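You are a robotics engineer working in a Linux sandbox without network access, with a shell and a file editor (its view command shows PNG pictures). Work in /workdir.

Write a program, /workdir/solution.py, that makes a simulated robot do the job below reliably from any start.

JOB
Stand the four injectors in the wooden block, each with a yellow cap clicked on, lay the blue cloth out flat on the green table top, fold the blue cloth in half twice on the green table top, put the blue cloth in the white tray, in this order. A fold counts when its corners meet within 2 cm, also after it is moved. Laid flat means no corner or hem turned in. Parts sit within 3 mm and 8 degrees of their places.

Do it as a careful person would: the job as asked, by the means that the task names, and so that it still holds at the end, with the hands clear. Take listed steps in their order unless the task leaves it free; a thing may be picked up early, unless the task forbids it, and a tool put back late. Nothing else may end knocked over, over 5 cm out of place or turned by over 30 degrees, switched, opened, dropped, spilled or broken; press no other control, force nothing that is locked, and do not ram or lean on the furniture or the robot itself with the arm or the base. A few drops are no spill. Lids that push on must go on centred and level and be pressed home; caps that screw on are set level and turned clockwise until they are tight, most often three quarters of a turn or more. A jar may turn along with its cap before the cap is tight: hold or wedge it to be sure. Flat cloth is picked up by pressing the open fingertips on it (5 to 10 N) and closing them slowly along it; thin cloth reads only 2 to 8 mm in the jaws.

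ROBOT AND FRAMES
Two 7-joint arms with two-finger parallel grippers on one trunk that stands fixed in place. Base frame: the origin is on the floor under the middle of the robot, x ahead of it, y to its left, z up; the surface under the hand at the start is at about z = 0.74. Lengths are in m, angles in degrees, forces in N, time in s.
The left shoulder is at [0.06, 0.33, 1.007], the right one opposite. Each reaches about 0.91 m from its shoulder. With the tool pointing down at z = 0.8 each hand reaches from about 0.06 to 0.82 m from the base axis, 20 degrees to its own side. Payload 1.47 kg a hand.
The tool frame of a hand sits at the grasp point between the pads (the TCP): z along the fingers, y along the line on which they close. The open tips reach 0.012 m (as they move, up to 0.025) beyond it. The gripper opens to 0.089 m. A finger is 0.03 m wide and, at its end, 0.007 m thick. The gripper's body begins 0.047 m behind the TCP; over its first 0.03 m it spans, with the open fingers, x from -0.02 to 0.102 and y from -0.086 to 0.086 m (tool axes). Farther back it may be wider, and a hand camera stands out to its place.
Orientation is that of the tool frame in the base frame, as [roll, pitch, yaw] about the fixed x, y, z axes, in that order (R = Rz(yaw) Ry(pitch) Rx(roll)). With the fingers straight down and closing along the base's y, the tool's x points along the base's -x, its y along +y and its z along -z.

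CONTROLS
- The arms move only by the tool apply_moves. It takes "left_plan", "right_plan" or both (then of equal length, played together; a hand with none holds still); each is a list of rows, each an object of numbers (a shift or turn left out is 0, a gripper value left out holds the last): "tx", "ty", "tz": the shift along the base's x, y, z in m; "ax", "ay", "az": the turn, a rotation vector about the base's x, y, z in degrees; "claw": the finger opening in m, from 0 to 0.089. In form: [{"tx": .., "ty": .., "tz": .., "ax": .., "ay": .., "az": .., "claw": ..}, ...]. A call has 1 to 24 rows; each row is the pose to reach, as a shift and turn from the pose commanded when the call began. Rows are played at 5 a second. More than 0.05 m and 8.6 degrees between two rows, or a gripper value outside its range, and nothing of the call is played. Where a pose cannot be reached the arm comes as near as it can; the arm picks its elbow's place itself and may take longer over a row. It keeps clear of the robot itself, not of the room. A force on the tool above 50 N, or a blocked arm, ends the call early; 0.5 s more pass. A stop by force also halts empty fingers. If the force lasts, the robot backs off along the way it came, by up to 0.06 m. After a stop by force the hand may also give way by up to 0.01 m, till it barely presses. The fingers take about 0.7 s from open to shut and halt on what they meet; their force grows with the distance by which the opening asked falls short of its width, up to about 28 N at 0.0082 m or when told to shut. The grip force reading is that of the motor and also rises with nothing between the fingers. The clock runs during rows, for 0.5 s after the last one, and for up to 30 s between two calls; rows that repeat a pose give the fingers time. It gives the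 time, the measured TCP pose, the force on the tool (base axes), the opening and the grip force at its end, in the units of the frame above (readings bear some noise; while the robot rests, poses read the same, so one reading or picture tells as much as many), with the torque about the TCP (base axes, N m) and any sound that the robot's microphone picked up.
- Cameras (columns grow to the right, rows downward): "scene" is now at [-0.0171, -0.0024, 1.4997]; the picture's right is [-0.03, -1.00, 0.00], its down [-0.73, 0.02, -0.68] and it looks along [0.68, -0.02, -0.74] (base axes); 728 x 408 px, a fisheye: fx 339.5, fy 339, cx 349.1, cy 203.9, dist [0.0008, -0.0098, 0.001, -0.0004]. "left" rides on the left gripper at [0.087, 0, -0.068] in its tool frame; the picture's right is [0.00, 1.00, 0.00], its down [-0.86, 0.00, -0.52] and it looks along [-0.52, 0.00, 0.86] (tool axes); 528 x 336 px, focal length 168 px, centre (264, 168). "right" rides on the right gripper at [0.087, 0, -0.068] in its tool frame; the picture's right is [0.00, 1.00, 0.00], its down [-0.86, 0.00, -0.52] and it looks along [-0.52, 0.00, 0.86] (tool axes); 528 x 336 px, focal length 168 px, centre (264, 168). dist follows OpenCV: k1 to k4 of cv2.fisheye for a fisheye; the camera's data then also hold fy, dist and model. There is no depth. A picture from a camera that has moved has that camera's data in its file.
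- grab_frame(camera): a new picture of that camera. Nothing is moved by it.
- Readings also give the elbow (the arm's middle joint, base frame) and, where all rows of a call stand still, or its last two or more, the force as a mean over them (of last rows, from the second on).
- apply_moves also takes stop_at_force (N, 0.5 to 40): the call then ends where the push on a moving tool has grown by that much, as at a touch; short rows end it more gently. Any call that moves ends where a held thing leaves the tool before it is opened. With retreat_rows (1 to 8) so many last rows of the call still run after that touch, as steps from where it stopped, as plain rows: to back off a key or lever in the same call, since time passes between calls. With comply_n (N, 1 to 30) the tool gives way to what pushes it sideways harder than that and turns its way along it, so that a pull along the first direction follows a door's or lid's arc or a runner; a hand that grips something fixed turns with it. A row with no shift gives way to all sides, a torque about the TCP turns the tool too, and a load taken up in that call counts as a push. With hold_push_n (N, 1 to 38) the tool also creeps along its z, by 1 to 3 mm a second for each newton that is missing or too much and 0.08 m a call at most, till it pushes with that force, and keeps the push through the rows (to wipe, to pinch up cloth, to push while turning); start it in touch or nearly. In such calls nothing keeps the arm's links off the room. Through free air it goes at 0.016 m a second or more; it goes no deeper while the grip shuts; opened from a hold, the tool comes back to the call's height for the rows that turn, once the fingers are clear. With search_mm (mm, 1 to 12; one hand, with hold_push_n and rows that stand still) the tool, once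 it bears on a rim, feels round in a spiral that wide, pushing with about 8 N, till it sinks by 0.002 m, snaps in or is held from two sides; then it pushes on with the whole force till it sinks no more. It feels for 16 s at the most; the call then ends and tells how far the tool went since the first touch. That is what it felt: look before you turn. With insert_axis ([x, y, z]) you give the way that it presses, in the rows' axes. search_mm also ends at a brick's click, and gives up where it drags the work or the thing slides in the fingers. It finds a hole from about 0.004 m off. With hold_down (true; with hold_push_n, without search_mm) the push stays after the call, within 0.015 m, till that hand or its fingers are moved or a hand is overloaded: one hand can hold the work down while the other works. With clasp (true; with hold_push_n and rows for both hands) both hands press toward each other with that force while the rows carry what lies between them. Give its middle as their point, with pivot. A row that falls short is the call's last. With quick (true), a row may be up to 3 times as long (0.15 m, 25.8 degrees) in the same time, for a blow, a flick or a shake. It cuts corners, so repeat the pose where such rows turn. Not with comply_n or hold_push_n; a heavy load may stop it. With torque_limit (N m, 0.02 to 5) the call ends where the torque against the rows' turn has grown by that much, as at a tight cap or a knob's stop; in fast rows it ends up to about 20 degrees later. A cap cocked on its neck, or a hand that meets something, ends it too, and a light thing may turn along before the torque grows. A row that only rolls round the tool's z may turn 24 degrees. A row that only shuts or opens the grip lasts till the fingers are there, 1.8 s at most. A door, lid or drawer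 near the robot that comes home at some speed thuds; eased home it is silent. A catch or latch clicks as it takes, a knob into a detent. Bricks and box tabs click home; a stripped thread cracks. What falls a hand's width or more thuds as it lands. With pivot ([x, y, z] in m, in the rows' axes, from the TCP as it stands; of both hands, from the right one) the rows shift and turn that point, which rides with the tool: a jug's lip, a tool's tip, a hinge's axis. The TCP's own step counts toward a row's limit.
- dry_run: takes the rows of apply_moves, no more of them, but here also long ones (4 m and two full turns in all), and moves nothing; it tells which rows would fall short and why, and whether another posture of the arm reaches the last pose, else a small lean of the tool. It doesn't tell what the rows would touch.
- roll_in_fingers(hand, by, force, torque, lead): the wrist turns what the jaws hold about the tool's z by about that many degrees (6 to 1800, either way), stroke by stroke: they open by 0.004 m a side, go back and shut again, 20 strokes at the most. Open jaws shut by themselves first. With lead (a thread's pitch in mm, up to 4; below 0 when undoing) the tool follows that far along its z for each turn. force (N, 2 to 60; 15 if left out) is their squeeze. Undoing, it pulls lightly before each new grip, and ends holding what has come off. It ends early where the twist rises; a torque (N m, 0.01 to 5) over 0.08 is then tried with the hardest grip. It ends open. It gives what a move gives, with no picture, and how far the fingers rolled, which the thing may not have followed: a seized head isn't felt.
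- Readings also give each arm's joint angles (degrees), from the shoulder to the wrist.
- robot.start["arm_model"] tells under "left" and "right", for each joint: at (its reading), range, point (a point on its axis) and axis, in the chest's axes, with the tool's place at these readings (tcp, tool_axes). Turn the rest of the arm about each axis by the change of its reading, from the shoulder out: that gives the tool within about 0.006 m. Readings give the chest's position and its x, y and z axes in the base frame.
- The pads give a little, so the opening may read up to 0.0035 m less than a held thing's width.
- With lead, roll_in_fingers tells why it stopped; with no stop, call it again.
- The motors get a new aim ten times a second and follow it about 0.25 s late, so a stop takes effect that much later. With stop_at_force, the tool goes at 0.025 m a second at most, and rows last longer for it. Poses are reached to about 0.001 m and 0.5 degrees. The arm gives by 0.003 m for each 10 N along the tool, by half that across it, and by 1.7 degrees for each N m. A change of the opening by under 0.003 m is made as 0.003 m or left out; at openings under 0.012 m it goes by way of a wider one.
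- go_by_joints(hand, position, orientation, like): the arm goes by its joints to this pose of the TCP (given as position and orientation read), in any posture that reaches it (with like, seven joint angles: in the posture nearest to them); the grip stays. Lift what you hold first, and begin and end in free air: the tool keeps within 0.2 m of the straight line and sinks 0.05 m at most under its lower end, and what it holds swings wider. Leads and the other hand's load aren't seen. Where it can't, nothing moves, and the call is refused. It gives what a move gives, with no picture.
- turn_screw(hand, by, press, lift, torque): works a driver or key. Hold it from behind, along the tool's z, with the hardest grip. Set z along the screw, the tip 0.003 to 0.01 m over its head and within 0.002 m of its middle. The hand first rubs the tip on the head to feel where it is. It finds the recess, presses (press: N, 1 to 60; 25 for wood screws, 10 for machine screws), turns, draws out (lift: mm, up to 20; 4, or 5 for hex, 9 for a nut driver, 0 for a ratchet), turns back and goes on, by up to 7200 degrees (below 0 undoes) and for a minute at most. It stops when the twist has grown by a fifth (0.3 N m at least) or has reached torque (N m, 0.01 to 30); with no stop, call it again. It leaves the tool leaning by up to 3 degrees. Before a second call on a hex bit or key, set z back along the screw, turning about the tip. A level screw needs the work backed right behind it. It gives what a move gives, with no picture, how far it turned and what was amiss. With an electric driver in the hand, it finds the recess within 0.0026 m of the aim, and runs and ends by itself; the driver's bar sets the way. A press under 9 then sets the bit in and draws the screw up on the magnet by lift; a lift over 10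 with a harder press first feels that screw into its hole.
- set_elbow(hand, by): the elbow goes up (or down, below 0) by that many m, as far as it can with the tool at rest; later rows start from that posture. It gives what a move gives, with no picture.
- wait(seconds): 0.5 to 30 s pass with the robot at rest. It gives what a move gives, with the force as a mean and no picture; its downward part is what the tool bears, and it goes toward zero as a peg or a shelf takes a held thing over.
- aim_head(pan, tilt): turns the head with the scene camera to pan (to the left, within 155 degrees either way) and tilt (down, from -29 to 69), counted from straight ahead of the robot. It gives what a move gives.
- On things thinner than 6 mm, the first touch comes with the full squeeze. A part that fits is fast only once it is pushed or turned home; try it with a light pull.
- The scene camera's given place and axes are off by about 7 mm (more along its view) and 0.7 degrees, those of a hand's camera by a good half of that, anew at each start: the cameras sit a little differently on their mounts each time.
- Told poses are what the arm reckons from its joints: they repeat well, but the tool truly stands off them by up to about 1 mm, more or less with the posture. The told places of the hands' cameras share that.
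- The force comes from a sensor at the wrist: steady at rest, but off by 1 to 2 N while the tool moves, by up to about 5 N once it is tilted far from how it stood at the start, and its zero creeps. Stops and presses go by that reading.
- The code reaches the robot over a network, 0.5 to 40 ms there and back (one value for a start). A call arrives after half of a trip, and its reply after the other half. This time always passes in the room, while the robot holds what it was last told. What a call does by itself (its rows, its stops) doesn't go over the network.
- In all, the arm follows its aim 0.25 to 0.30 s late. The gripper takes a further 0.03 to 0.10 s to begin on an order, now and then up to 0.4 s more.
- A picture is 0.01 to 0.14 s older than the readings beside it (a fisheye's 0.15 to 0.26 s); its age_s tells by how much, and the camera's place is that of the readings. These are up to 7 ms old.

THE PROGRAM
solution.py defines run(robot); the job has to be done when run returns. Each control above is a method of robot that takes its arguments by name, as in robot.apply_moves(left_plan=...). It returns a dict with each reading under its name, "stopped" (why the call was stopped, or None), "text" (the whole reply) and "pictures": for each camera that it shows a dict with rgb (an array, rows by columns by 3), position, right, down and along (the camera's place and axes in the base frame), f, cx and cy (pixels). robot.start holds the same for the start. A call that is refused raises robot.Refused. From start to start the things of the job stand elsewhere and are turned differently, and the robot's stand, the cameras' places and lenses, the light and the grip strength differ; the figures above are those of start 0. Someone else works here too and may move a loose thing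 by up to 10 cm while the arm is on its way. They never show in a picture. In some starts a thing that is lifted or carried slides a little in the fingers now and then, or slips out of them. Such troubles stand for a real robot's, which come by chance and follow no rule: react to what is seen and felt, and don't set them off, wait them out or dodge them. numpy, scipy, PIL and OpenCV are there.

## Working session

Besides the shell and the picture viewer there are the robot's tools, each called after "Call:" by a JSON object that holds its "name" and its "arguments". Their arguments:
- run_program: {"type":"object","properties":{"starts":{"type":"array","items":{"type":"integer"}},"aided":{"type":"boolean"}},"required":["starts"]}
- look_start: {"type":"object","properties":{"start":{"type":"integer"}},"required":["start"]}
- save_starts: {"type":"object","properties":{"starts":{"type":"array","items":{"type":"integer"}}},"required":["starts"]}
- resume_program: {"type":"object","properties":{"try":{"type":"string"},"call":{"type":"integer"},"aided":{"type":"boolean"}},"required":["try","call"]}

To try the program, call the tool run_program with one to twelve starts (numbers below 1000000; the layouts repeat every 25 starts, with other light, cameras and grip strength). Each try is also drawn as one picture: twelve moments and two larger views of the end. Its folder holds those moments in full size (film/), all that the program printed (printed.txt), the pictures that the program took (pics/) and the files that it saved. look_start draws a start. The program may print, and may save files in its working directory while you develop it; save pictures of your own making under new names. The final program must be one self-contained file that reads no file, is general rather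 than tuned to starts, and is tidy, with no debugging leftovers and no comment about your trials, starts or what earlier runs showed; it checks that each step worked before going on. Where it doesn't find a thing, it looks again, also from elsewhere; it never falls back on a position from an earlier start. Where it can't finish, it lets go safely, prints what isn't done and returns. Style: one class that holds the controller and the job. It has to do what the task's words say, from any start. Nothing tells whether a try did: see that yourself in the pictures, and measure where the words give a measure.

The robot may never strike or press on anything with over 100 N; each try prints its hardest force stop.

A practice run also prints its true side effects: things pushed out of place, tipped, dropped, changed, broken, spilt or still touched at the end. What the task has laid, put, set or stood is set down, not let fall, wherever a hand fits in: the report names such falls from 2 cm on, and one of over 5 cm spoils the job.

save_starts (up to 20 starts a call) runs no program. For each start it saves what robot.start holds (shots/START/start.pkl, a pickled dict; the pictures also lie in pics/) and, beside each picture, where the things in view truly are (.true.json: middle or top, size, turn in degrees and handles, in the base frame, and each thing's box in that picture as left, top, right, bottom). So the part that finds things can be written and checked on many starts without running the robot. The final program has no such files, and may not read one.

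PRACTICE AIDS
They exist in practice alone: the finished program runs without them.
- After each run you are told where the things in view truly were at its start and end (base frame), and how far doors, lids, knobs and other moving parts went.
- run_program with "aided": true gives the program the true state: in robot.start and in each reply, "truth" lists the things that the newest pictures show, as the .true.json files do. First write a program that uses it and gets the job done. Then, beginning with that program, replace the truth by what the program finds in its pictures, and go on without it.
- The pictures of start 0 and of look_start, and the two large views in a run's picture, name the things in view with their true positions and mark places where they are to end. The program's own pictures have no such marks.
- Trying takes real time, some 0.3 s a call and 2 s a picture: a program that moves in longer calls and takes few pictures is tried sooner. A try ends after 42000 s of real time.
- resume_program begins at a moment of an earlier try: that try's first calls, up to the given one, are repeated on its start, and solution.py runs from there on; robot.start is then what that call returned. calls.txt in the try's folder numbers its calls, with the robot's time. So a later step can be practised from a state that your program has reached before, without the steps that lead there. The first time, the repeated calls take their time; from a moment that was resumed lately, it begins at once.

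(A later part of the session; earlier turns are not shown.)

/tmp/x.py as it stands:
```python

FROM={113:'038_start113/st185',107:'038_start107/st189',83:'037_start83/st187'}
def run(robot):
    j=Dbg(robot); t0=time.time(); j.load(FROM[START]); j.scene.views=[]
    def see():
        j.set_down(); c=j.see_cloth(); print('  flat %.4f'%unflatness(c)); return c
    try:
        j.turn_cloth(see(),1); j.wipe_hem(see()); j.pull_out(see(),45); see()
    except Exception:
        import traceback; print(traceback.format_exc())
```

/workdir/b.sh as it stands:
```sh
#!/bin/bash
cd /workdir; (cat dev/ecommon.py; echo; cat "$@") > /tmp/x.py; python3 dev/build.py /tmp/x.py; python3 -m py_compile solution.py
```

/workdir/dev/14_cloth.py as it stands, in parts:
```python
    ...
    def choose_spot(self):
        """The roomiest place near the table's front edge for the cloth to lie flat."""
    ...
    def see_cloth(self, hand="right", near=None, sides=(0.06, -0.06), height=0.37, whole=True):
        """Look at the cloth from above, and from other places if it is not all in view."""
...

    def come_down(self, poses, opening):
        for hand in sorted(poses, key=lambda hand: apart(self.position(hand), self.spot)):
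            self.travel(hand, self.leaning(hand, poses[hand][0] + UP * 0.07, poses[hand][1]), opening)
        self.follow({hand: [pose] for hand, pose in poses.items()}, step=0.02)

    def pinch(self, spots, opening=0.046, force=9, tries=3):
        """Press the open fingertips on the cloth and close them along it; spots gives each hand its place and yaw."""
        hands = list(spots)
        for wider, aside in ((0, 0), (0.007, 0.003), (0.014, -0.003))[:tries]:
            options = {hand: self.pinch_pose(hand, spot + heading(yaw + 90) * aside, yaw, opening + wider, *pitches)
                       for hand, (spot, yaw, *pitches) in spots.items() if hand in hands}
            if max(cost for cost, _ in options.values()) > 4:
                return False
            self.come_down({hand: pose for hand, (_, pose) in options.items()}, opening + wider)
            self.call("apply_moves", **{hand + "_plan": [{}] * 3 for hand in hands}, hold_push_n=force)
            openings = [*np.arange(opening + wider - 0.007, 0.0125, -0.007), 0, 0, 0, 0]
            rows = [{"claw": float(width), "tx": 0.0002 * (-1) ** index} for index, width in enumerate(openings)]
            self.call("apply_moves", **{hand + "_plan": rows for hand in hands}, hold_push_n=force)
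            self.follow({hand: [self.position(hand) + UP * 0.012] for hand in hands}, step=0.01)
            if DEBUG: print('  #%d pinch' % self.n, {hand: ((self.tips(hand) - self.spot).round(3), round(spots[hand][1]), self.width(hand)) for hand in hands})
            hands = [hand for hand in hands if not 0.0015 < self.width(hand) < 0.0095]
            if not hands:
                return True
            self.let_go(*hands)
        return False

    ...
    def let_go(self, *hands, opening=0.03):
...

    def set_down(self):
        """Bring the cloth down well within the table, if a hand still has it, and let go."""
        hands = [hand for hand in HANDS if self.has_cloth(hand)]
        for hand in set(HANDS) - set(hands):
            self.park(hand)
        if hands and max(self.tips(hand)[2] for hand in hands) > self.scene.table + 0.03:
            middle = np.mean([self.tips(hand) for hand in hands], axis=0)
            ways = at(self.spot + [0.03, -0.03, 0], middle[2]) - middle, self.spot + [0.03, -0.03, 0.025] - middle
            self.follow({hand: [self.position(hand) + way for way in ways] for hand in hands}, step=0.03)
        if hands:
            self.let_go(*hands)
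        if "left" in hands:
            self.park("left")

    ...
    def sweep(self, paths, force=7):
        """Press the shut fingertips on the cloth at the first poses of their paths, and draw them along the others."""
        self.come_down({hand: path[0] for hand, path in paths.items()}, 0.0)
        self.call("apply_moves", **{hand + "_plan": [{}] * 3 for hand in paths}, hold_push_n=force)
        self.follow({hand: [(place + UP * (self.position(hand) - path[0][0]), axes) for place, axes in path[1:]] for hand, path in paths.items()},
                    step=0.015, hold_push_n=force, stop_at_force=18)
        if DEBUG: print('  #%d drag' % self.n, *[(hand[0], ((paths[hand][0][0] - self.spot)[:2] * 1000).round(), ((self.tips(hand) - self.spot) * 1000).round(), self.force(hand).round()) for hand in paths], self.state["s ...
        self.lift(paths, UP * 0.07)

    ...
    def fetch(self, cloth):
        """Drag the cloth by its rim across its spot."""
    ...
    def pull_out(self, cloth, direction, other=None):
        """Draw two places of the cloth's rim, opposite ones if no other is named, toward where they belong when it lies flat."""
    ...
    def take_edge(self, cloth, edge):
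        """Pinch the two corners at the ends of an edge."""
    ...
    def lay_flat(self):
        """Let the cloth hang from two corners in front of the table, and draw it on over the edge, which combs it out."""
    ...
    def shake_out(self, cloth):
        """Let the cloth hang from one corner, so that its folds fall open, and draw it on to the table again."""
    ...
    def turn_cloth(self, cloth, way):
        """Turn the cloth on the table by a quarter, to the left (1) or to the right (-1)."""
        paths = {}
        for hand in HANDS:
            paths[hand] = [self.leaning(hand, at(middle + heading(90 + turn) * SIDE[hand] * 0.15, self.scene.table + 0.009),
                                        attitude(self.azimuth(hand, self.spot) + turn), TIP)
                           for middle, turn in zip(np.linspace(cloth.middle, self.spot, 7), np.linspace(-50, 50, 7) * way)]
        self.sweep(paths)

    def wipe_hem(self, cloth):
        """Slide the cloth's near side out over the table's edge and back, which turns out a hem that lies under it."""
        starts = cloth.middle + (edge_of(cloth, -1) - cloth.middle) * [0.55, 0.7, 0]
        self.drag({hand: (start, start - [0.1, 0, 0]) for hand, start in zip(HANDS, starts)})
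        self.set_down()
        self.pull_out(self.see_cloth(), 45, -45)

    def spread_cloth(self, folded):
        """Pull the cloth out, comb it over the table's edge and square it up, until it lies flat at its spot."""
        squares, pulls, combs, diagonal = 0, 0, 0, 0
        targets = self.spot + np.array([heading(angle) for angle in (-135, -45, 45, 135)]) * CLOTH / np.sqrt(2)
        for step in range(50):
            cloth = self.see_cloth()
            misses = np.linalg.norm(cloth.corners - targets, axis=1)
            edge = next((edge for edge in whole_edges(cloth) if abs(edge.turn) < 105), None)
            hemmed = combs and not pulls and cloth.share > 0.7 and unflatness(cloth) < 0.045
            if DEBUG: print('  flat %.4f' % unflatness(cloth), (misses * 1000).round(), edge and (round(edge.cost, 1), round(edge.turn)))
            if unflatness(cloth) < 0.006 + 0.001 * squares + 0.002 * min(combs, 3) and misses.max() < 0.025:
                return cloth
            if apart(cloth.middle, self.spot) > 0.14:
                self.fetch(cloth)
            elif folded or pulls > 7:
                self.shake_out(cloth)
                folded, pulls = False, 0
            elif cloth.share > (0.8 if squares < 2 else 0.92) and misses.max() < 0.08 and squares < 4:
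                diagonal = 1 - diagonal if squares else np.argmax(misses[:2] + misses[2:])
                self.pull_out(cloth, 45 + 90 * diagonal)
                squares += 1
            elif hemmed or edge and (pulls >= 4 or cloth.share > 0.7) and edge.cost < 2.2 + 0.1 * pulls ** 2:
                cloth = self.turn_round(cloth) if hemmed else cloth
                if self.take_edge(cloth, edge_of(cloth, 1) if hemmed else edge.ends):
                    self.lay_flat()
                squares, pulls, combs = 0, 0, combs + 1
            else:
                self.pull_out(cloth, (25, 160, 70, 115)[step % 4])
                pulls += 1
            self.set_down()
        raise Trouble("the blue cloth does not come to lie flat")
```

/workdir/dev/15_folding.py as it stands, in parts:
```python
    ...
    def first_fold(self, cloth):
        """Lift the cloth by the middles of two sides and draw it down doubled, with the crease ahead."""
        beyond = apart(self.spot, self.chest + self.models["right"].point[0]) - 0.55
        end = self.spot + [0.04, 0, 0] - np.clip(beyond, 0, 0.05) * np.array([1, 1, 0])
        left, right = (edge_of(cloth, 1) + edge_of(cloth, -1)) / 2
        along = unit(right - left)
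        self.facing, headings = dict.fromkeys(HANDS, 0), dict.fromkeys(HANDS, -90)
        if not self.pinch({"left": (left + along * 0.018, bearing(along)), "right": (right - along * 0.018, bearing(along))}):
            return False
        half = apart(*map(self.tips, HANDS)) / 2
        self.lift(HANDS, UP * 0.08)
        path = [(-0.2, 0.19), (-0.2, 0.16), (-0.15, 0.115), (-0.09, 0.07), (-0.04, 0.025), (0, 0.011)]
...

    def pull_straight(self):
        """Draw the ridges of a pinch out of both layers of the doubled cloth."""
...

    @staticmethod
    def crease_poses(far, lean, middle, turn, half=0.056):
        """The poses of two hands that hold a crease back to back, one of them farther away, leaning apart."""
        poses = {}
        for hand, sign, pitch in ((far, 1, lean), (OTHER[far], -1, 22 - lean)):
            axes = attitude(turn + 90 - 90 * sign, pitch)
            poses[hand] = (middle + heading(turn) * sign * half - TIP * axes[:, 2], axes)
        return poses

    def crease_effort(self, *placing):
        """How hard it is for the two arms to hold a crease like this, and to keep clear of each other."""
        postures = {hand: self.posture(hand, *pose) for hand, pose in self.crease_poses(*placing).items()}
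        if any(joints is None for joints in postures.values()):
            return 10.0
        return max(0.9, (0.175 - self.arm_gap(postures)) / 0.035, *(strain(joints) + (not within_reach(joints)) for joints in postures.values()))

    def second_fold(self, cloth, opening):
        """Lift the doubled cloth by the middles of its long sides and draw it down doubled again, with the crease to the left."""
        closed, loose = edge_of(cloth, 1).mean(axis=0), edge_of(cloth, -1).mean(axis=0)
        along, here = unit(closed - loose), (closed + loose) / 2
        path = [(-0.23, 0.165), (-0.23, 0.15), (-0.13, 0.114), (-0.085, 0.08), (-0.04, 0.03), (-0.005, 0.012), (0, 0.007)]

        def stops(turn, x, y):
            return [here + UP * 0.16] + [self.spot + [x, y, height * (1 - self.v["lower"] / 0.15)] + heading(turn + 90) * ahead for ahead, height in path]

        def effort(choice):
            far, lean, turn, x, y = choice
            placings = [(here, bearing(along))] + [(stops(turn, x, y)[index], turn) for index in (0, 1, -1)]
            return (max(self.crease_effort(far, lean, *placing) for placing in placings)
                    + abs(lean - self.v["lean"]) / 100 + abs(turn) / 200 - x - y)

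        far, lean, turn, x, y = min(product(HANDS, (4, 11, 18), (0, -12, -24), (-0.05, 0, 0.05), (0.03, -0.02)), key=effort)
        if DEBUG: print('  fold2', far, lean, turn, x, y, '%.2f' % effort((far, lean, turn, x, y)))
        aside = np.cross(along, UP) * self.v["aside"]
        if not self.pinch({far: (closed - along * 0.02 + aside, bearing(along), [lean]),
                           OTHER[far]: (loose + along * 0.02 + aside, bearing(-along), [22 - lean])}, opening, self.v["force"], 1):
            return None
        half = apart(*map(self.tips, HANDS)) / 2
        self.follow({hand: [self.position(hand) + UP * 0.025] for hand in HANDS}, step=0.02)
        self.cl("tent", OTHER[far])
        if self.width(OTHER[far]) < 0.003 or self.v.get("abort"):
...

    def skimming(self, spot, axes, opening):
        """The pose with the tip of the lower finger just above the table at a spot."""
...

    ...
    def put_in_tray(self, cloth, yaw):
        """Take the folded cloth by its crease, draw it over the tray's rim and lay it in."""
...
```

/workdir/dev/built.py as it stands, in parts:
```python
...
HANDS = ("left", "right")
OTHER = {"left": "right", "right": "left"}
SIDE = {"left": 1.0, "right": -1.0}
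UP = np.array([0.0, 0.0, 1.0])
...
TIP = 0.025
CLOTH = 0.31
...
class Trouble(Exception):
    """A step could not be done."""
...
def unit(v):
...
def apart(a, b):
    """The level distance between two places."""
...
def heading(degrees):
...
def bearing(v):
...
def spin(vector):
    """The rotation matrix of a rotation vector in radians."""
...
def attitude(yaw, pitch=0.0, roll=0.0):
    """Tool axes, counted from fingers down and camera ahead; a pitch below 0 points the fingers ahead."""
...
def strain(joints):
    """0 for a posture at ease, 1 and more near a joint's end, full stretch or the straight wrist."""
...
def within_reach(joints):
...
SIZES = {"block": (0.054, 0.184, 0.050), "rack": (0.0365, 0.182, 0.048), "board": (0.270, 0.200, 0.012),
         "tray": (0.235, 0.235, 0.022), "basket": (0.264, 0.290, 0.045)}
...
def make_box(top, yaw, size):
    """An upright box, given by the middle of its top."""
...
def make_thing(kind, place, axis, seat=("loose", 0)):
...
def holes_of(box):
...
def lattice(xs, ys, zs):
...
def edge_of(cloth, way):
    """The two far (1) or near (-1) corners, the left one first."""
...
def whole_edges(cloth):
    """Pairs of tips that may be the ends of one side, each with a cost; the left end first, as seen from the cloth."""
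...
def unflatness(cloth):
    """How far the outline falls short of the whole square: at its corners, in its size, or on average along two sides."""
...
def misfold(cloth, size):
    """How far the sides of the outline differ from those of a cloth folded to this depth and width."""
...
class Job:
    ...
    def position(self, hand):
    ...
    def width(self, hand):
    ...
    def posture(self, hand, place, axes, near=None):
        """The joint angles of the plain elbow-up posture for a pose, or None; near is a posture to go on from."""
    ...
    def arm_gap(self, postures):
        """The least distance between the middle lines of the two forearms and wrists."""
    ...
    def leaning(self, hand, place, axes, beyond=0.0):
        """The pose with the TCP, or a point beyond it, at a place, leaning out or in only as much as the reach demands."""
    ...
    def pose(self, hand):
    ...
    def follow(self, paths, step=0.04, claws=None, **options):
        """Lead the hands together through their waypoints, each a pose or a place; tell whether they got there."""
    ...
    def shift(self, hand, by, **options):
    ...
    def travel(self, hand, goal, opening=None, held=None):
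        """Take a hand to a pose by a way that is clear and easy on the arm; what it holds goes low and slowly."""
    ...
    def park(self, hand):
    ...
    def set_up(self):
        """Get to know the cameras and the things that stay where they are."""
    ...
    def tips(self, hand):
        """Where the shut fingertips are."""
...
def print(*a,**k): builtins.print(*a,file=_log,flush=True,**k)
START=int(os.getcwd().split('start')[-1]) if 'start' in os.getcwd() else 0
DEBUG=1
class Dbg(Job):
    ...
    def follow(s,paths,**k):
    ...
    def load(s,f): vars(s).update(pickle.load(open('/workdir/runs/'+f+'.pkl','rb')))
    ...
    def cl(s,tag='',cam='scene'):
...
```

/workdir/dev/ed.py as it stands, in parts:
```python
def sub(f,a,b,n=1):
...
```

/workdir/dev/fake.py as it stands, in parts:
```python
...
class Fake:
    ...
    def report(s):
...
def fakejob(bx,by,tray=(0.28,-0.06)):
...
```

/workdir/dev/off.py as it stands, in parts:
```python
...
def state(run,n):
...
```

```bash
cd /workdir && cat dev/ed.py dev/r6.py && sed -i 's/self\.set_down()/self.release()/g; s/def set_down(self):/def release(self):/' dev/14_cloth.py dev/15_folding.py && python3 - <<'PY'
exec(open('dev/ed.py').read())
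f='14_cloth.py'
import os
os.chdir('/workdir')
s=open('dev/'+f).read()
a=s.index('    def spread_cloth'); 
s=s[:a]+'''    def spread_cloth(self, folded):
        """Pull the cloth out, comb it over the table's edge, wipe out its hems and square it up, until it lies flat at its spot."""
        squares, pulls, combs, wipes, diagonal, way = 0, 0, 0, 0, 0, 0
        targets = self.spot + np.array([heading(angle) for angle in (-135, -45, 45, 135)]) * CLOTH / np.sqrt(2)
        for step in range(80):
            cloth = self.see_cloth()
            misses = np.linalg.norm(cloth.corners - targets, axis=1)
            edge = next((edge for edge in whole_edges(cloth) if abs(edge.turn) < 105), None)
            if DEBUG: print('  flat %.4f' % unflatness(cloth), (misses * 1000).round(), edge and (round(edge.cost, 1), round(edge.turn)))
            if unflatness(cloth) < 0.0055 + 0.001 * squares + 0.0005 * combs and misses.max() < 0.025:
                return cloth
            if apart(cloth.middle, self.spot) > 0.14:
                self.fetch(cloth)
            elif folded or pulls > 7:
                self.shake_out(cloth)
                folded, pulls = False, 0
            elif cloth.share > (0.8 if squares < 2 else 0.92) and misses.max() < 0.08 and squares < 4:
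                diagonal = 1 - diagonal if squares else np.argmax(misses[:2] + misses[2:])
                self.pull_out(cloth, 45 + 90 * diagonal)
                squares += 1
            elif combs and not pulls and wipes < 4 and cloth.share > 0.75 and unflatness(cloth) < 0.05:
                way = way or np.sign(np.argmax(np.linalg.norm(cloth.corners - cloth.frame, axis=1)) - 1.5)
                self.turn_cloth(cloth, way)
                self.release()
                self.wipe_hem(self.see_cloth())
                squares, wipes = 1, wipes + 1
            elif edge and (pulls >= 4 or cloth.share > 0.7) and edge.cost < 2.2 + 0.1 * pulls ** 2 and self.take_edge(cloth, edge.ends):
                self.lay_flat()
                squares, pulls, combs, wipes, way = 0, 0, combs + 1, 0, 0
            else:
                self.release()
                self.pull_out(cloth, (25, 160, 70, 115)[step % 4])
                pulls += 1
            self.release()
        raise Trouble("the blue cloth does not come to lie flat")
'''
s=s.replace("np.linspace(-50, 50, 7)","np.linspace(-45, 45, 7)")
a=s.index('    def come_down'); b=s.index('    def pinch(self')
s=s[:a]+'''    def part_arms(self):
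        """Take both hands out to their sides, whichever of them is in the other's way."""
        for hand in ("right", "left", "right"):
            self.park(hand)

    def come_down(self, poses, opening):
        """Bring the hands to poses just above the cloth, from their own sides if they meet closely; tell whether they got there."""
        spare = max(0.16 - np.ptp([place[1] for place, _ in poses.values()]), 0) / 2 * (len(poses) - 1)
        order = sorted(poses, key=lambda hand: apart(self.position(hand), self.spot))
        for hands in (order, order[::-1]):
            if all(self.travel(hand, self.leaning(hand, poses[hand][0] + [0, SIDE[hand] * spare, 0.07], poses[hand][1]), opening) for hand in hands):
                self.follow({hand: [(place + UP * 0.04, axes)] * bool(spare) + [(place, axes)] for hand, (place, axes) in poses.items()}, step=0.02)
                if all(np.linalg.norm(self.position(hand) - poses[hand][0]) < 0.012 for hand in poses):
                    return True
            self.part_arms()
        return False

'''+s[b:]
s=s.replace('''            if max(cost for cost, _ in options.values()) > 4:
                return False
            self.come_down({hand: pose for hand, (_, pose) in options.items()}, opening + wider)
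''','''            if max(cost for cost, _ in options.values()) > 4 or not self.come_down({hand: options[hand][1] for hand in hands}, opening + wider):
                return False
''')
s=s.replace('''        self.come_down({hand: path[0] for hand, path in paths.items()}, 0.0)
''','''        if not self.come_down({hand: path[0] for hand, path in paths.items()}, 0.0):
            return
''')
open('dev/'+f,'w').write(s)

f='dev/15_folding.py'; s=open(f).read()
a=s.index('    @staticmethod\n    def crease_poses'); b=s.index('    def skimming')
s=s[:a]+'''    @staticmethod
    def crease_poses(far, lean, middle, turn, rolls=(0, 0), half=0.056):
        """The poses of two hands that hold a crease back to back, one of them farther away, leaning apart."""
        poses = {}
        for hand, sign, pitch, roll in zip((far, OTHER[far]), (1, -1), (lean, 22 - lean), rolls):
            axes = spin(heading(turn) * np.radians(roll)) @ attitude(turn + 90 - 90 * sign, pitch)
            poses[hand] = (middle + heading(turn) * sign * half - TIP * axes[:, 2], axes)
        return poses

    def crease_effort(self, *placing):
        """How hard it is for the two arms to hold a crease like this, and to keep clear of each other."""
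        postures = {hand: self.posture(hand, *pose) for hand, pose in self.crease_poses(*placing).items()}
        if any(joints is None for joints in postures.values()):
            return 10.0
        return max(0.9, (0.175 - self.arm_gap(postures)) / 0.035, *(strain(joints) + (not within_reach(joints)) for joints in postures.values()))

    def second_fold(self, cloth):
        """Lift the doubled cloth by the middles of its long sides and draw it down doubled again, with the crease to the left."""
        corners, ends = edge_of(cloth, -1), edge_of(cloth, 1)
        across = unit(2 * (corners[0] - corners[1]) + ends[0] - ends[1])
        along, slope = np.cross(across, UP), ends.mean(axis=0) - corners.mean(axis=0)
        loose = corners.mean(axis=0) + across * (slope @ across / 3 - self.v["aside"])
        closed = loose + along * (slope @ along)
        path = [(-0.23, 0.146), (-0.23, 0.133), (-0.13, 0.101), (-0.085, 0.071), (-0.04, 0.027), (-0.005, 0.012), (0, 0.009)]

        def stops(turn, x, y):
            return [(loose + closed) / 2 + UP * 0.15] + [self.spot + [x, y, height] + heading(turn + 90) * ahead for ahead, height in path]

        def effort(choice):
            far, lean, turn, rolls, x, y = choice
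            placings = [((loose + closed) / 2, bearing(along))] + [(stops(turn, x, y)[index], turn, rolls) for index in (0, 1, -1)]
            return (max(self.crease_effort(far, lean, *placing) for placing in placings)
                    + (18 - lean) / 100 - turn / 150 + np.dot(rolls, (0.002, 0.008)) - x - y)

        far, lean, turn, rolls, x, y = min(product(HANDS, (4, 11, 18), (0, -12, -24), self.v["rolls"], (-0.05, 0, 0.05), (0.03, -0.02)), key=effort)
        if DEBUG: print('  fold2', far, lean, turn, rolls, x, y, '%.2f' % effort((far, lean, turn, rolls, x, y)))
        if not self.pinch({far: (closed - along * 0.02, bearing(along), [lean]),
                           OTHER[far]: (loose + along * 0.02, bearing(-along), [22 - lean])}, self.v["opening"], self.v["force"], 1):
            return None
        if self.width(OTHER[far]) < 0.003:
            return None
        half = apart(*map(self.tips, HANDS)) / 2
        self.follow({hand: [self.position(hand) + UP * 0.025] for hand in HANDS}, step=0.02)
        self.cl("tent", OTHER[far])
        poses = [self.crease_poses(far, lean, stop, turn, rolls, half) for stop in stops(turn, x, y)]
        self.follow({hand: [pose[hand] for pose in poses[:3]] for hand in HANDS}, step=0.025)
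        self.cl("hang2", OTHER[far])
        self.follow({hand: [pose[hand] for pose in poses[3:]] for hand in HANDS}, step=0.025)
        self.let_go(*HANDS, opening=0.022)
        return Record(middle=self.spot + [x, y, 0], turn=turn)

'''+s[b:]
s=s.replace('''        beyond = apart(self.spot, self.chest + self.models["right"].point[0]) - 0.55
        end = self.spot + [0.04, 0, 0] - np.clip(beyond, 0, 0.05) * np.array([1, 1, 0])
''','''        def effort(shift):
            placing = self.spot + shift - [0.06, 0, 0], 0
            return min(self.crease_effort(far, 11, *placing) for far in HANDS) + abs(shift[1]) - 2 * shift[0]

        end = self.spot + min(lattice((-0.01, 0.015, 0.04), (-0.05, -0.025, 0, 0.025), [0]), key=effort)
        if DEBUG: print('  fold1', end - self.spot, '%.2f' % effort(end - self.spot))
''')
open(f,'w').write(s)
PY
cat > dev/e21.py <<'EOF'
def variant(i): return dict(under=0.01,force=12,opening=0.083,aside=(0.004,0.002)[i%2],rolls=([(0,0)],[(0,0),(0,-20),(0,-35),(-20,-35)])[i%2])
def run(robot):
    j=Dbg(robot); j.limit=900; t0=time.time(); j.v=variant(START)
    try:
        j.set_up(); j.scene.heaps=[]; j.park('left'); j.choose_spot()
        j.scene.things=[make_thing('injector',h+UP*0.005,UP,(n,i)) for n in ('block','rack') for i,h in enumerate(holes_of(j.scene.boxes[n]))]
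        c=j.spread_cloth(False)
        j.first_fold(c); j.release()
        for k in range(3):
            c=j.see_cloth(); print('mis1',misfold(c,(CLOTH/2,CLOTH)))
            e=j.second_fold(c); j.release()
            if e is not None: break
            j.pull_straight()
        c=j.see_cloth(); o=(c.outline-e.middle)@spin([0,0,np.radians(e.turn)]); print('mis2 %.3f'%misfold(c,(CLOTH/2,CLOTH/2)),*(np.r_[o.min(0)[:2],o.max(0)[:2]]*1000).round().astype(int))
        j.park('right')
        j.put_in_tray(c,e.turn); t=j.scene.boxes['tray']; c=j.see_cloth('left',t.top,(0,),0.25,False); o=(c.outline-t.top)@t.turn; print('tray',*(np.r_[o.min(0)[:2],o.max(0)[:2]]*1000).round().astype(int))
        print('DONE',j.n,j.state['clock'],time.time()-t0)
    except Exception:
        import traceback; print(traceback.format_exc())
EOF
./b.sh dev/e21.py; cat dev/fake.py | head -70
```

```text
def sub(f,a,b,n=1):
    f='/workdir/dev/'+f if not f.startswith('/') else f
    s=open(f).read(); assert a in s,(f,a); open(f,'w').write(s.replace(a,b) if n==0 else s.replace(a,b,n))
def cut(f,a,b,new):
    f='/workdir/dev/'+f
    s=open(f).read(); i=s.index(a); k=s.index(b,i+1) if b else len(s); open(f,'w').write(s[:i]+new+s[k:])
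exec(open('dev/off.py').read()); exec(open('dev/fake.py').read())
exec(open('dev/e21.py').read().split('def run')[0])
h=.155
sq=[(-h,-h),(h,-h),(h,h),(-h,h)]
for bx,by,tx,ty,yaw in [pickle.load(open('data/layouts.pkl','rb'))[k] for k in (0,4,6,7,8,13,14)]+[(.58,.425,.88,.34,-20),(.53,.225,.83,.14,-20)]:
    print('@',bx,by); j,f=fakejob(bx,by); j.scene.boxes['tray']=make_box(np.array([tx,ty,.762]),yaw,SIZES['tray']); j.v=variant(1); j.cl=lambda *a:0; j.taken=np.array([[5,5,0.]]); j.spot=np.array([bx+.015,by-.335,.74]); t0=time.time()
    j.park('left')
    j.queue=[[(-.15,-.36),(0,-.37),(.02,-.24),(-.14,-.22)],[(-.14,-.19),(.06,-.19),(.18,.05),(-.07,.07),(-.03,-.05)],[(-.15,0),(0.06,-.19),(.25,.03),(.03,.225)],[(-.11,-.18),(.165,-.14),(.16,.15),(-.14,.13)],np.array(sq)*1.01,[(-.095,-h),(.06,-h),(.06,h),(-.095,h)],[(-.1,-.11),(.055,-.11),(.055,.045),(-.1,.045)]]
    j.queue=j.queue[3:]; j.queue[2]=np.array(j.queue[2])-np.clip(apart(j.spot,(.06,-.33))-.55,0,.05); f.tag='flat'; c=j.spread_cloth(False); f.tag='f1'; j.first_fold(c); j.set_down(); c=j.see_cloth(); 
    f.tag='f2'; e=j.second_fold(c,.05); j.set_down(); c=j.see_cloth(); j.park('right'); f.tag='tray'; j.put_in_tray(c,e.turn); f.tag='shake'; j.park('left'); j.shake_out(c); j.set_down(); f.report(); print(time.time()-t0)
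# kinematic stand-in: exec after off.py
VERB=0
class Refused(Exception): pass
class Fake:
    Refused=Refused
    def __init__(s):
        s.start=R.start; s.j=Job(R); s.q={h:s.j.joints(h) for h in HANDS}; s.p={h:s.j.pose(h) for h in HANDS}; s.w={h:OPEN for h in HANDS}; s.t=0; s.n=0; s.scene=None; s.tag=''; s.rep={}
        for h in HANDS: s.q[h]=s.j.posture(h,*s.p[h])
    def note(s,k,v,big=True):
        d=s.rep.setdefault(s.tag,{}); d[k]=(max if big else min)(d.get(k,v),v)
    def reply(s,stopped=None,**k):
        s.n+=1; o=dict(text='',stopped=stopped,clock=s.t,**k)
        for h in HANDS:
            o.update({h+'_position':s.p[h][0],h+'_orientation':Rotation.from_matrix(s.p[h][1]).as_euler('xyz',degrees=True),h+'_joint angles':s.q[h],h+'_gripper_width':max(s.w[h],0.0035),h+'_force':np.zeros(3)})
        return o
    def check(s):
        B={h:placed(gripper_points(round(s.w[h],3)),[s.p[h]])[0] for h in HANDS}
        if np.linalg.norm(s.p['left'][0]-s.p['right'][0])<0.45:
            from scipy.spatial import cKDTree
            g=cKDTree(B['left']).query(B['right'])[0].min(); s.note('gap',g,False)
            if g<0.012 and VERB: print('   gap',s.tag,g,[(s.p[h][0],A(s.p[h][1])) for h in HANDS])
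        for h in HANDS:
            q=s.q[h]; s.note('J4'+h[0],q[3]); s.note('J6'+h[0],q[5],False); s.note('J7'+h[0],abs(q[6])); s.note('J5'+h[0],abs(q[4]))
            if s.scene is not None and s.scene.boxes:
                sc=Record(**vars(s.scene)); t=sc.boxes['tray']; sc.boxes={k:b for k,b in sc.boxes.items() if k!='tray'}; sc.boxes.update({i:make_box(t.top+heading(t.yaw+90*i)*0.116,t.yaw+90*i,(0.004,0.235,0.022)) for i in range(4)}); room=obstacles(sc); room.floor=0.7; s.note('clr',clearance(room,B[h][None])[0],False)
    def apply_moves(s,left_plan=None,right_plan=None,**k):
        P={h:p for h,p in zip(HANDS,(left_plan,right_plan)) if p}; p0=dict(s.p); last={h:np.zeros(6) for h in P}
        for rows in zip(*P.values()):
            for h,r in zip(P,rows):
                v=np.array([r.get(x,0) for x in ('tx','ty','tz','ax','ay','az')],float)
                if np.linalg.norm((v-last[h])[:3])>0.05 or np.degrees((Rotation.from_rotvec(v[3:],degrees=True)*Rotation.from_rotvec(last[h][3:],degrees=True).inv()).magnitude())>8.6: raise Refused('step')
                last[h]=v; pose=(p0[h][0]+v[:3],spin(np.radians(v[3:]))@p0[h][1]); s.w[h]=r.get('claw',s.w[h])
                q=s.j.posture(h,*pose,s.q[h])
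                if q is None: print('   UNREACH',s.tag,h,pose[0],A(pose[1])); return s.reply('reach')
                s.q[h],s.p[h]=q,pose
            s.t+=0.2; s.note('t',s.t); s.check()
        s.t+=0.5; return s.reply()
    def go_by_joints(s,hand,position,like,orientation):
        print('   swing',s.tag,hand,np.round(position,2)); s.q[hand]=np.array(like); s.p[hand]=(np.array(position),Rotation.from_euler('xyz',orientation,degrees=True).as_matrix()); s.t+=3; return s.reply()
    def wait(s,seconds): s.t+=seconds; return s.reply()
    def set_elbow(s,**k): return s.reply()
    def grab_frame(s,camera):
        p,a=s.p[camera]; c=a@CAMERA_AXES
        return s.reply(pictures={camera:dict(rgb=np.zeros((336,528,3),np.uint8),position=p+a@CAMERA_AT,right=c[:,0],down=c[:,1],along=c[:,2],f=168,cx=264,cy=168)})
    def report(s):
        t=0
        for k,d in s.rep.items():
            bad=[ '%s=%.3g'%(n,v) for n,v in d.items() if (n[:2]=='J4' and v>160) or (n[:2]=='J6' and v<22) or (n[:2]=='J7' and v>170) or (n[:2]=='J5' and v>120) or (n=='gap' and v<0.035) or (n=='clr' and v<0.008)]
            print('  ',k,'%.0fs'%(d.get('t',t)-t),*bad); t=d.get('t',t)
def shape(j,poly):
    """a cloth record from a polygon given relative to the spot"""
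    poly=np.array(poly,float)+j.spot[:2]; P=lambda p:p
    v=Record(place=at(poly.mean(0),2.74),axes=np.array([[0,-1,0],[-1,0,0],[0,0,-1.]]).T,f=1000.,centre=np.array([500.,500]),free=np.ones((1000,1000),np.float32))
    m=np.zeros((1000,1000),np.float32); cv2.fillPoly(m,[project(v,np.c_[poly,np.full(len(poly),0.743)]).round().astype(np.int32)],1); v.maps={'cloth':m}
    c=find_cloth([v],j.scene); c.views=[v]; return c
def fakejob(bx,by,tray=(0.28,-0.06)):
    j=synth(bx,by,[],tray=tray); f=Fake(); j.robot=f; j.state=f.reply(); f.scene=j.scene
    j.scene.things=[make_thing('injector',h+UP*0.005,UP,('block',i)) for i,h in enumerate(holes_of(j.scene.boxes['block']))]
    j.spot=np.array([bx+0.012,by-0.36,0.74]); j.queue=[]
    def see(*a,**k):
        c=shape(j,j.queue.pop(0)); globals()['_fc']=c
        old=globals()['find_cloth']; globals()['find_cloth']=lambda *a:c
        try: return Job.see_cloth(j,*a,**k)
        finally: globals()['find_cloth']=old
    j.see_cloth=see; j.n=0
    return j,f
```

```bash
cd /workdir && cat > dev/r6.py <<'EOF'
exec(open('dev/off.py').read()); exec(open('dev/fake.py').read())
exec(open('dev/e21.py').read().split('def run')[0])
import builtins
def print(*a,**k):
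    if not str(a[0]).strip().startswith('#'): builtins.print(*a,end=';')
h=.155
for bx,by,tx,ty,yaw in [pickle.load(open('data/layouts.pkl','rb'))[k] for k in (0,1,4,6,7,8,11,13,14)]+[(.58,.425,.88,.34,-20),(.58,.225,.86,.14,-20),(.38,.225,.66,.14,-20)]:
    builtins.print('\n@',bx,by,end=' '); j,f=fakejob(bx,by); j.scene.boxes['tray']=make_box(np.array([tx,ty,.762]),yaw,SIZES['tray']); j.v=variant(1); j.cl=lambda *a:0; j.taken=np.array([[5,5,0.]]); j.spot=np.array([bx+.015,by-.335,.74]); t0=time.time()
    j.park('left'); j.queue=[[(-h,-h),(h,-h),(h,h),(-h,h)]]; c=j.see_cloth(); f.tag='turn'; j.turn_cloth(c,1); j.release(); j.turn_cloth(c,-1); j.release()
    f.tag='f1'; lg=j.let_go; E=[]; j.let_go=lambda *a,**k:(E.append((j.tips('left')+j.tips('right'))/2-j.spot),lg(*a,**k)); j.first_fold(c); j.release(); j.queue=[np.array([(-.137,-h),(.018,-h),(.018,h),(-.137,h)])+E[0][:2]]; c=j.see_cloth()
    f.tag='f2'; e=j.second_fold(c); j.release(); j.queue=[np.array([(-.078,-.14),(.078,-.14),(.078,.015),(-.078,.015)])+(e.middle-j.spot)[:2]]; c=j.see_cloth(); j.park('right'); f.tag='tray'; j.put_in_tray(c,e.turn); f.report(); print('%.0f'%(time.time()-t0))
EOF
python3 dev/r6.py 2>&1 | sed 's/  */ /g; s/\(\.[0-9][0-9][0-9]\)[0-9]*/\1/g; s/0.003 \[0. 0. 0.\]//' | cut -c1-330
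```

```text
Traceback (most recent call last):
 File "/workdir/dev/r6.py", line 7, in <module>
 for bx,by,tx,ty,yaw in [pickle.load(open('data/layouts.pkl','rb'))[k] for k in (0,1,4,6,7,8,11,13,14)]+[(.58,.425,.88,.34,-20),(.58,.225,.86,.14,-20),(.38,.225,.66,.14,-20)]:
 ~~~~~~~~~~~~~~~~~~~~~~~~~~~~~~~~~~~~~~~~~~^^^
KeyError: 11
```

```bash
cd /workdir && sed -i 's/(0,1,4,6,7,8,11,13,14)/(0,1,4,6,7,8,13,14)/' dev/r6.py && python3 dev/r6.py 2>&1 | tr '\n' ' ' | sed 's/@/\n@/g' | sed 's/  */ /g; s/\(\.[0-9][0-9][0-9]\)[0-9]*/\1/g; s/0.003 \[0. 0. 0.\]//' | cut -c1-330
```

```text
 
@ 0.429 0.426 fold1 [0.04 0. 0. ] 0.82; fold2 right 18 -24 (0, -35) 0.05 0.03 0.76; swing f2 left [0.38 0.45 1.09]; retake 8 0 0 0.779 ; 17s; turn 47s J4l=162; f1 41s; f2 56s gap=0.025 J6l=19.9 J7l=235; tray 16s;6; 
@ 0.48 0.275 fold1 [0.04 0. 0. ] 0.82; fold2 right 11 -12 (-20, -35) 0.05 -0.02 0.79; swing f2 left [0.38 0.45 1.09]; retake 0 0 0 0.7 ; 17s; turn 50s; f1 40s; f2 53s J6l=20.5 J7l=222 gap=0.027; tray 18s;7; 
@ 0.58 0.373 fold1 [0.04 0. 0. ] 0.82; fold2 right 4 -24 (0, -35) -0.05 0.03 1.53; swing f2 left [0.38 0.45 1.09]; retake 28 0 0 1.017 ; 17s; turn 49s; f1 40s; f2 55s J6l=16.4 J7l=247 gap=0.025; tray 18s clr=0.007;9; 
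@ 0.38 0.275 fold1 [0.04 0. 0. ] 0.82; fold2 right 18 0 (-20, -35) 0.05 0.03 0.83; swing f2 left [0.38 0.45 1.09]; retake 0 0 0 0.7 ; 17s; turn 50s J4r=163; f1 41s; f2 54s J6l=17.2 J7l=225 gap=0.031; tray 18s;6; 
@ 0.481 0.325 fold1 [0.04 0. 0. ] 0.84; fold2 right 11 0 (0, -35) 0.05 0.03 0.87; swing f2 left [0.38 0.45 1.09]; retake 12 12 0 1.02 ; 17s; turn 49s; f1 40s; f2 54s J6l=16.2 J7l=231 gap=0.029; tray 17s;7; 
@ 0.58 0.325 UNREACH turn left [0.731 0.066 0.844] (-77,0,0); UNREACH turn left [0.716 0.081 0.939] (-77,0,0); fold1 [ 0.04 -0.025 0. ] 0.84; fold2 right 4 -24 (0, -35) 0 0.03 0.89; swing f2 left [0.38 0.45 1.09]; retake 28 0 0 0.98 ; 17s; turn 47s; f1 40s; f2 54s J6l=18.6 J7l=239 gap=0.025; tray 18s clr=0.007;9; 
@ 0.58 0.225 UNREACH turn left [ 0.728 -0.032 0.844] (-85,-4,7); fold1 [0.04 0. 0. ] 0.82; fold2 right 4 -12 (0, -35) 0.05 -0.02 0.90; swing f2 left [0.38 0.45 1.09]; retake 28 0 0.015 1.533 ; 17s; turn 49s; f1 40s; f2 53s J6l=17.6 J7l=214 gap=0.028; tray 18s J6l=17.1 clr=0.007;10; 
@ 0.48 0.275 fold1 [0.04 0. 0. ] 0.82; fold2 right 11 -12 (-20, -35) 0.05 -0.02 0.79; swing f2 left [0.38 0.45 1.09]; retake 16 0 0 0.86 ; 17s; turn 50s; f1 40s; f2 53s J6l=20.5 J7l=222 gap=0.027; tray 17s;7; 
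@ 0.58 0.425 fold1 [0.04 0. 0. ] 0.82; fold2 left 4 -12 (0, 0) -0.05 0.03 2.01; retake 32 20 0.015 1.678 ; 17s; turn 48s; f1 43s; f2 55s gap=0.031; tray 17s clr=0.004;11; 
@ 0.58 0.225 UNREACH turn left [ 0.728 -0.032 0.844] (-85,-4,7); fold1 [0.04 0. 0. ] 0.82; fold2 right 4 -12 (0, -35) 0.05 -0.02 0.90; swing f2 left [0.38 0.45 1.09]; retake 20 20 0.015 1.417 ; 17s; turn 49s; f1 40s; f2 53s J6l=17.6 J7l=214 gap=0.028; tray 17s;10; 
@ 0.38 0.225 fold1 [0.04 0. 0. ] 0.82; fold2 right 18 0 (-20, -35) 0.05 0.03 0.71; swing f2 left [0.38 0.45 1.09]; retake 0 0 0 0.7 ; 17s; turn 51s J4r=162; f1 40s; f2 53s J6l=15.8 J7l=220 gap=0.031; tray 17s;7;
```

```bash
cd /workdir && python3 - <<'PY'
exec(open('dev/ed.py').read())
f='15_folding.py'
sub(f,'''            placing = self.spot + shift - [0.06, 0, 0], 0
            return min(self.crease_effort(far, 11, *placing) for far in HANDS) + abs(shift[1]) - 2 * shift[0]
''','''            return min(max(self.crease_effort(far, 11, self.spot + shift + [-0.06, 0, height], 0) for height in (0, 0.15))
                       for far in HANDS) + abs(shift[1]) - 2 * shift[0]
''')
sub(f,"turn, rolls=(0, 0), half=0.056","turn, half=0.056")
sub(f,'''        for hand, sign, pitch, roll in zip((far, OTHER[far]), (1, -1), (lean, 22 - lean), rolls):
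            axes = spin(heading(turn) * np.radians(roll)) @ attitude(turn + 90 - 90 * sign, pitch)
''','''        for hand, sign, pitch in ((far, 1, lean), (OTHER[far], -1, 22 - lean)):
            axes = attitude(turn + 90 - 90 * sign, pitch)
''')
sub(f,"turn, rolls, x","turn, x",0); sub(f,"turn, rolls)","turn)"); sub(f," + np.dot(rolls, (0.002, 0.008))",""); sub(f,' self.v["rolls"],',''); sub(f,"turn, rolls, half","turn, half")
sub(f,"(18 - lean) / 100 - turn / 150","(18 - lean) / 100 - turn / 100")
sub('e21.py',"opening=0.083,aside=(0.004,0.002)[i%2],rolls=([(0,0)],[(0,0),(0,-20),(0,-35),(-20,-35)])[i%2]","opening=0.083,aside=0.003")
PY
./b.sh dev/e21.py; sed -i "s/f.tag='turn'; j.turn_cloth(c,1); j.release(); j.turn_cloth(c,-1); j.release()//" dev/r6.py;  python3 dev/r6.py 2>&1 | tr '\n' ' ' | sed 's/@/\n@/g' | sed 's/  */ /g; s/\(\.[0-9][0-9][0-9]\)[0-9]*/\1/g; s/0.003 \[0. 0. 0.\]//; s/ [0-9]*s//g' | cut -c1-330
```

```text
 
@ 0.429 0.426 fold1 [0.04 0. 0. ] 0.82; fold2 left 18 0 -0.05 0.03 0.92; retake 8 0 0 0.821 ;; f1; f2 gap=0.031; tray;3; 
@ 0.48 0.275 fold1 [0.04 0. 0. ] 0.82; fold2 right 11 -12 0.05 0.03 1.04; retake 0 0 0 0.7 ;; f1; f2 gap=0.028; tray;3; 
@ 0.58 0.373 fold1 [-0.01 0. 0. ] 0.92; fold2 right 11 -12 -0.05 -0.02 1.21; retake 24 6 0 1.071 ;; f1; f2 J6l=20.9 gap=0.028; tray;4; 
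@ 0.38 0.275 fold1 [0.04 0. 0. ] 0.82; fold2 right 18 -12 0.05 0.03 0.94; retake 0 0 0 0.7 ;; f1; f2 gap=0.031; tray;3; 
@ 0.481 0.325 fold1 [0.04 0. 0. ] 0.84; fold2 right 18 -12 0 0.03 0.99; retake 20 0 0 0.899 ;; f1; f2 gap=0.031; tray;3; 
@ 0.58 0.325 fold1 [-0.01 0. 0. ] 0.92; fold2 right 11 -12 -0.05 0.03 1.17; retake 24 0 0 0.982 ;; f1; f2 J6l=21.3 gap=0.028; tray;4; 
@ 0.58 0.225 fold1 [-0.01 0.025 0. ] 0.97; fold2 right 18 -24 -0.05 0.03 1.16; retake 32 0 0.015 1.430 ;; f1; f2 gap=0.029; tray J6l=17.3 clr=0.006;4; 
@ 0.48 0.275 fold1 [0.04 0. 0. ] 0.82; fold2 right 11 -12 0.05 0.03 1.04; retake 16 0 0 0.86 ;; f1; f2 gap=0.028; tray;3; 
@ 0.58 0.425 fold1 [-0.01 -0.025 0. ] 0.95; fold2 right 4 0 -0.05 -0.02 1.41; retake 28 20 0.015 1.951 ;; f1; f2 J6l=13.9 gap=0.031; tray J6l=19.4 J5l=131 clr=0.007;4; 
@ 0.58 0.225 fold1 [-0.01 0.025 0. ] 0.97; fold2 right 18 -24 -0.05 0.03 1.16; retake 20 20 0.015 1.383 ;; f1; f2 gap=0.029; tray;5; 
@ 0.38 0.225 fold1 [0.04 0. 0. ] 0.82; fold2 right 18 -24 0.05 0.03 1.06; retake 0 0 0 0.7 ;; f1; f2 gap=0.029; tray;3;
```

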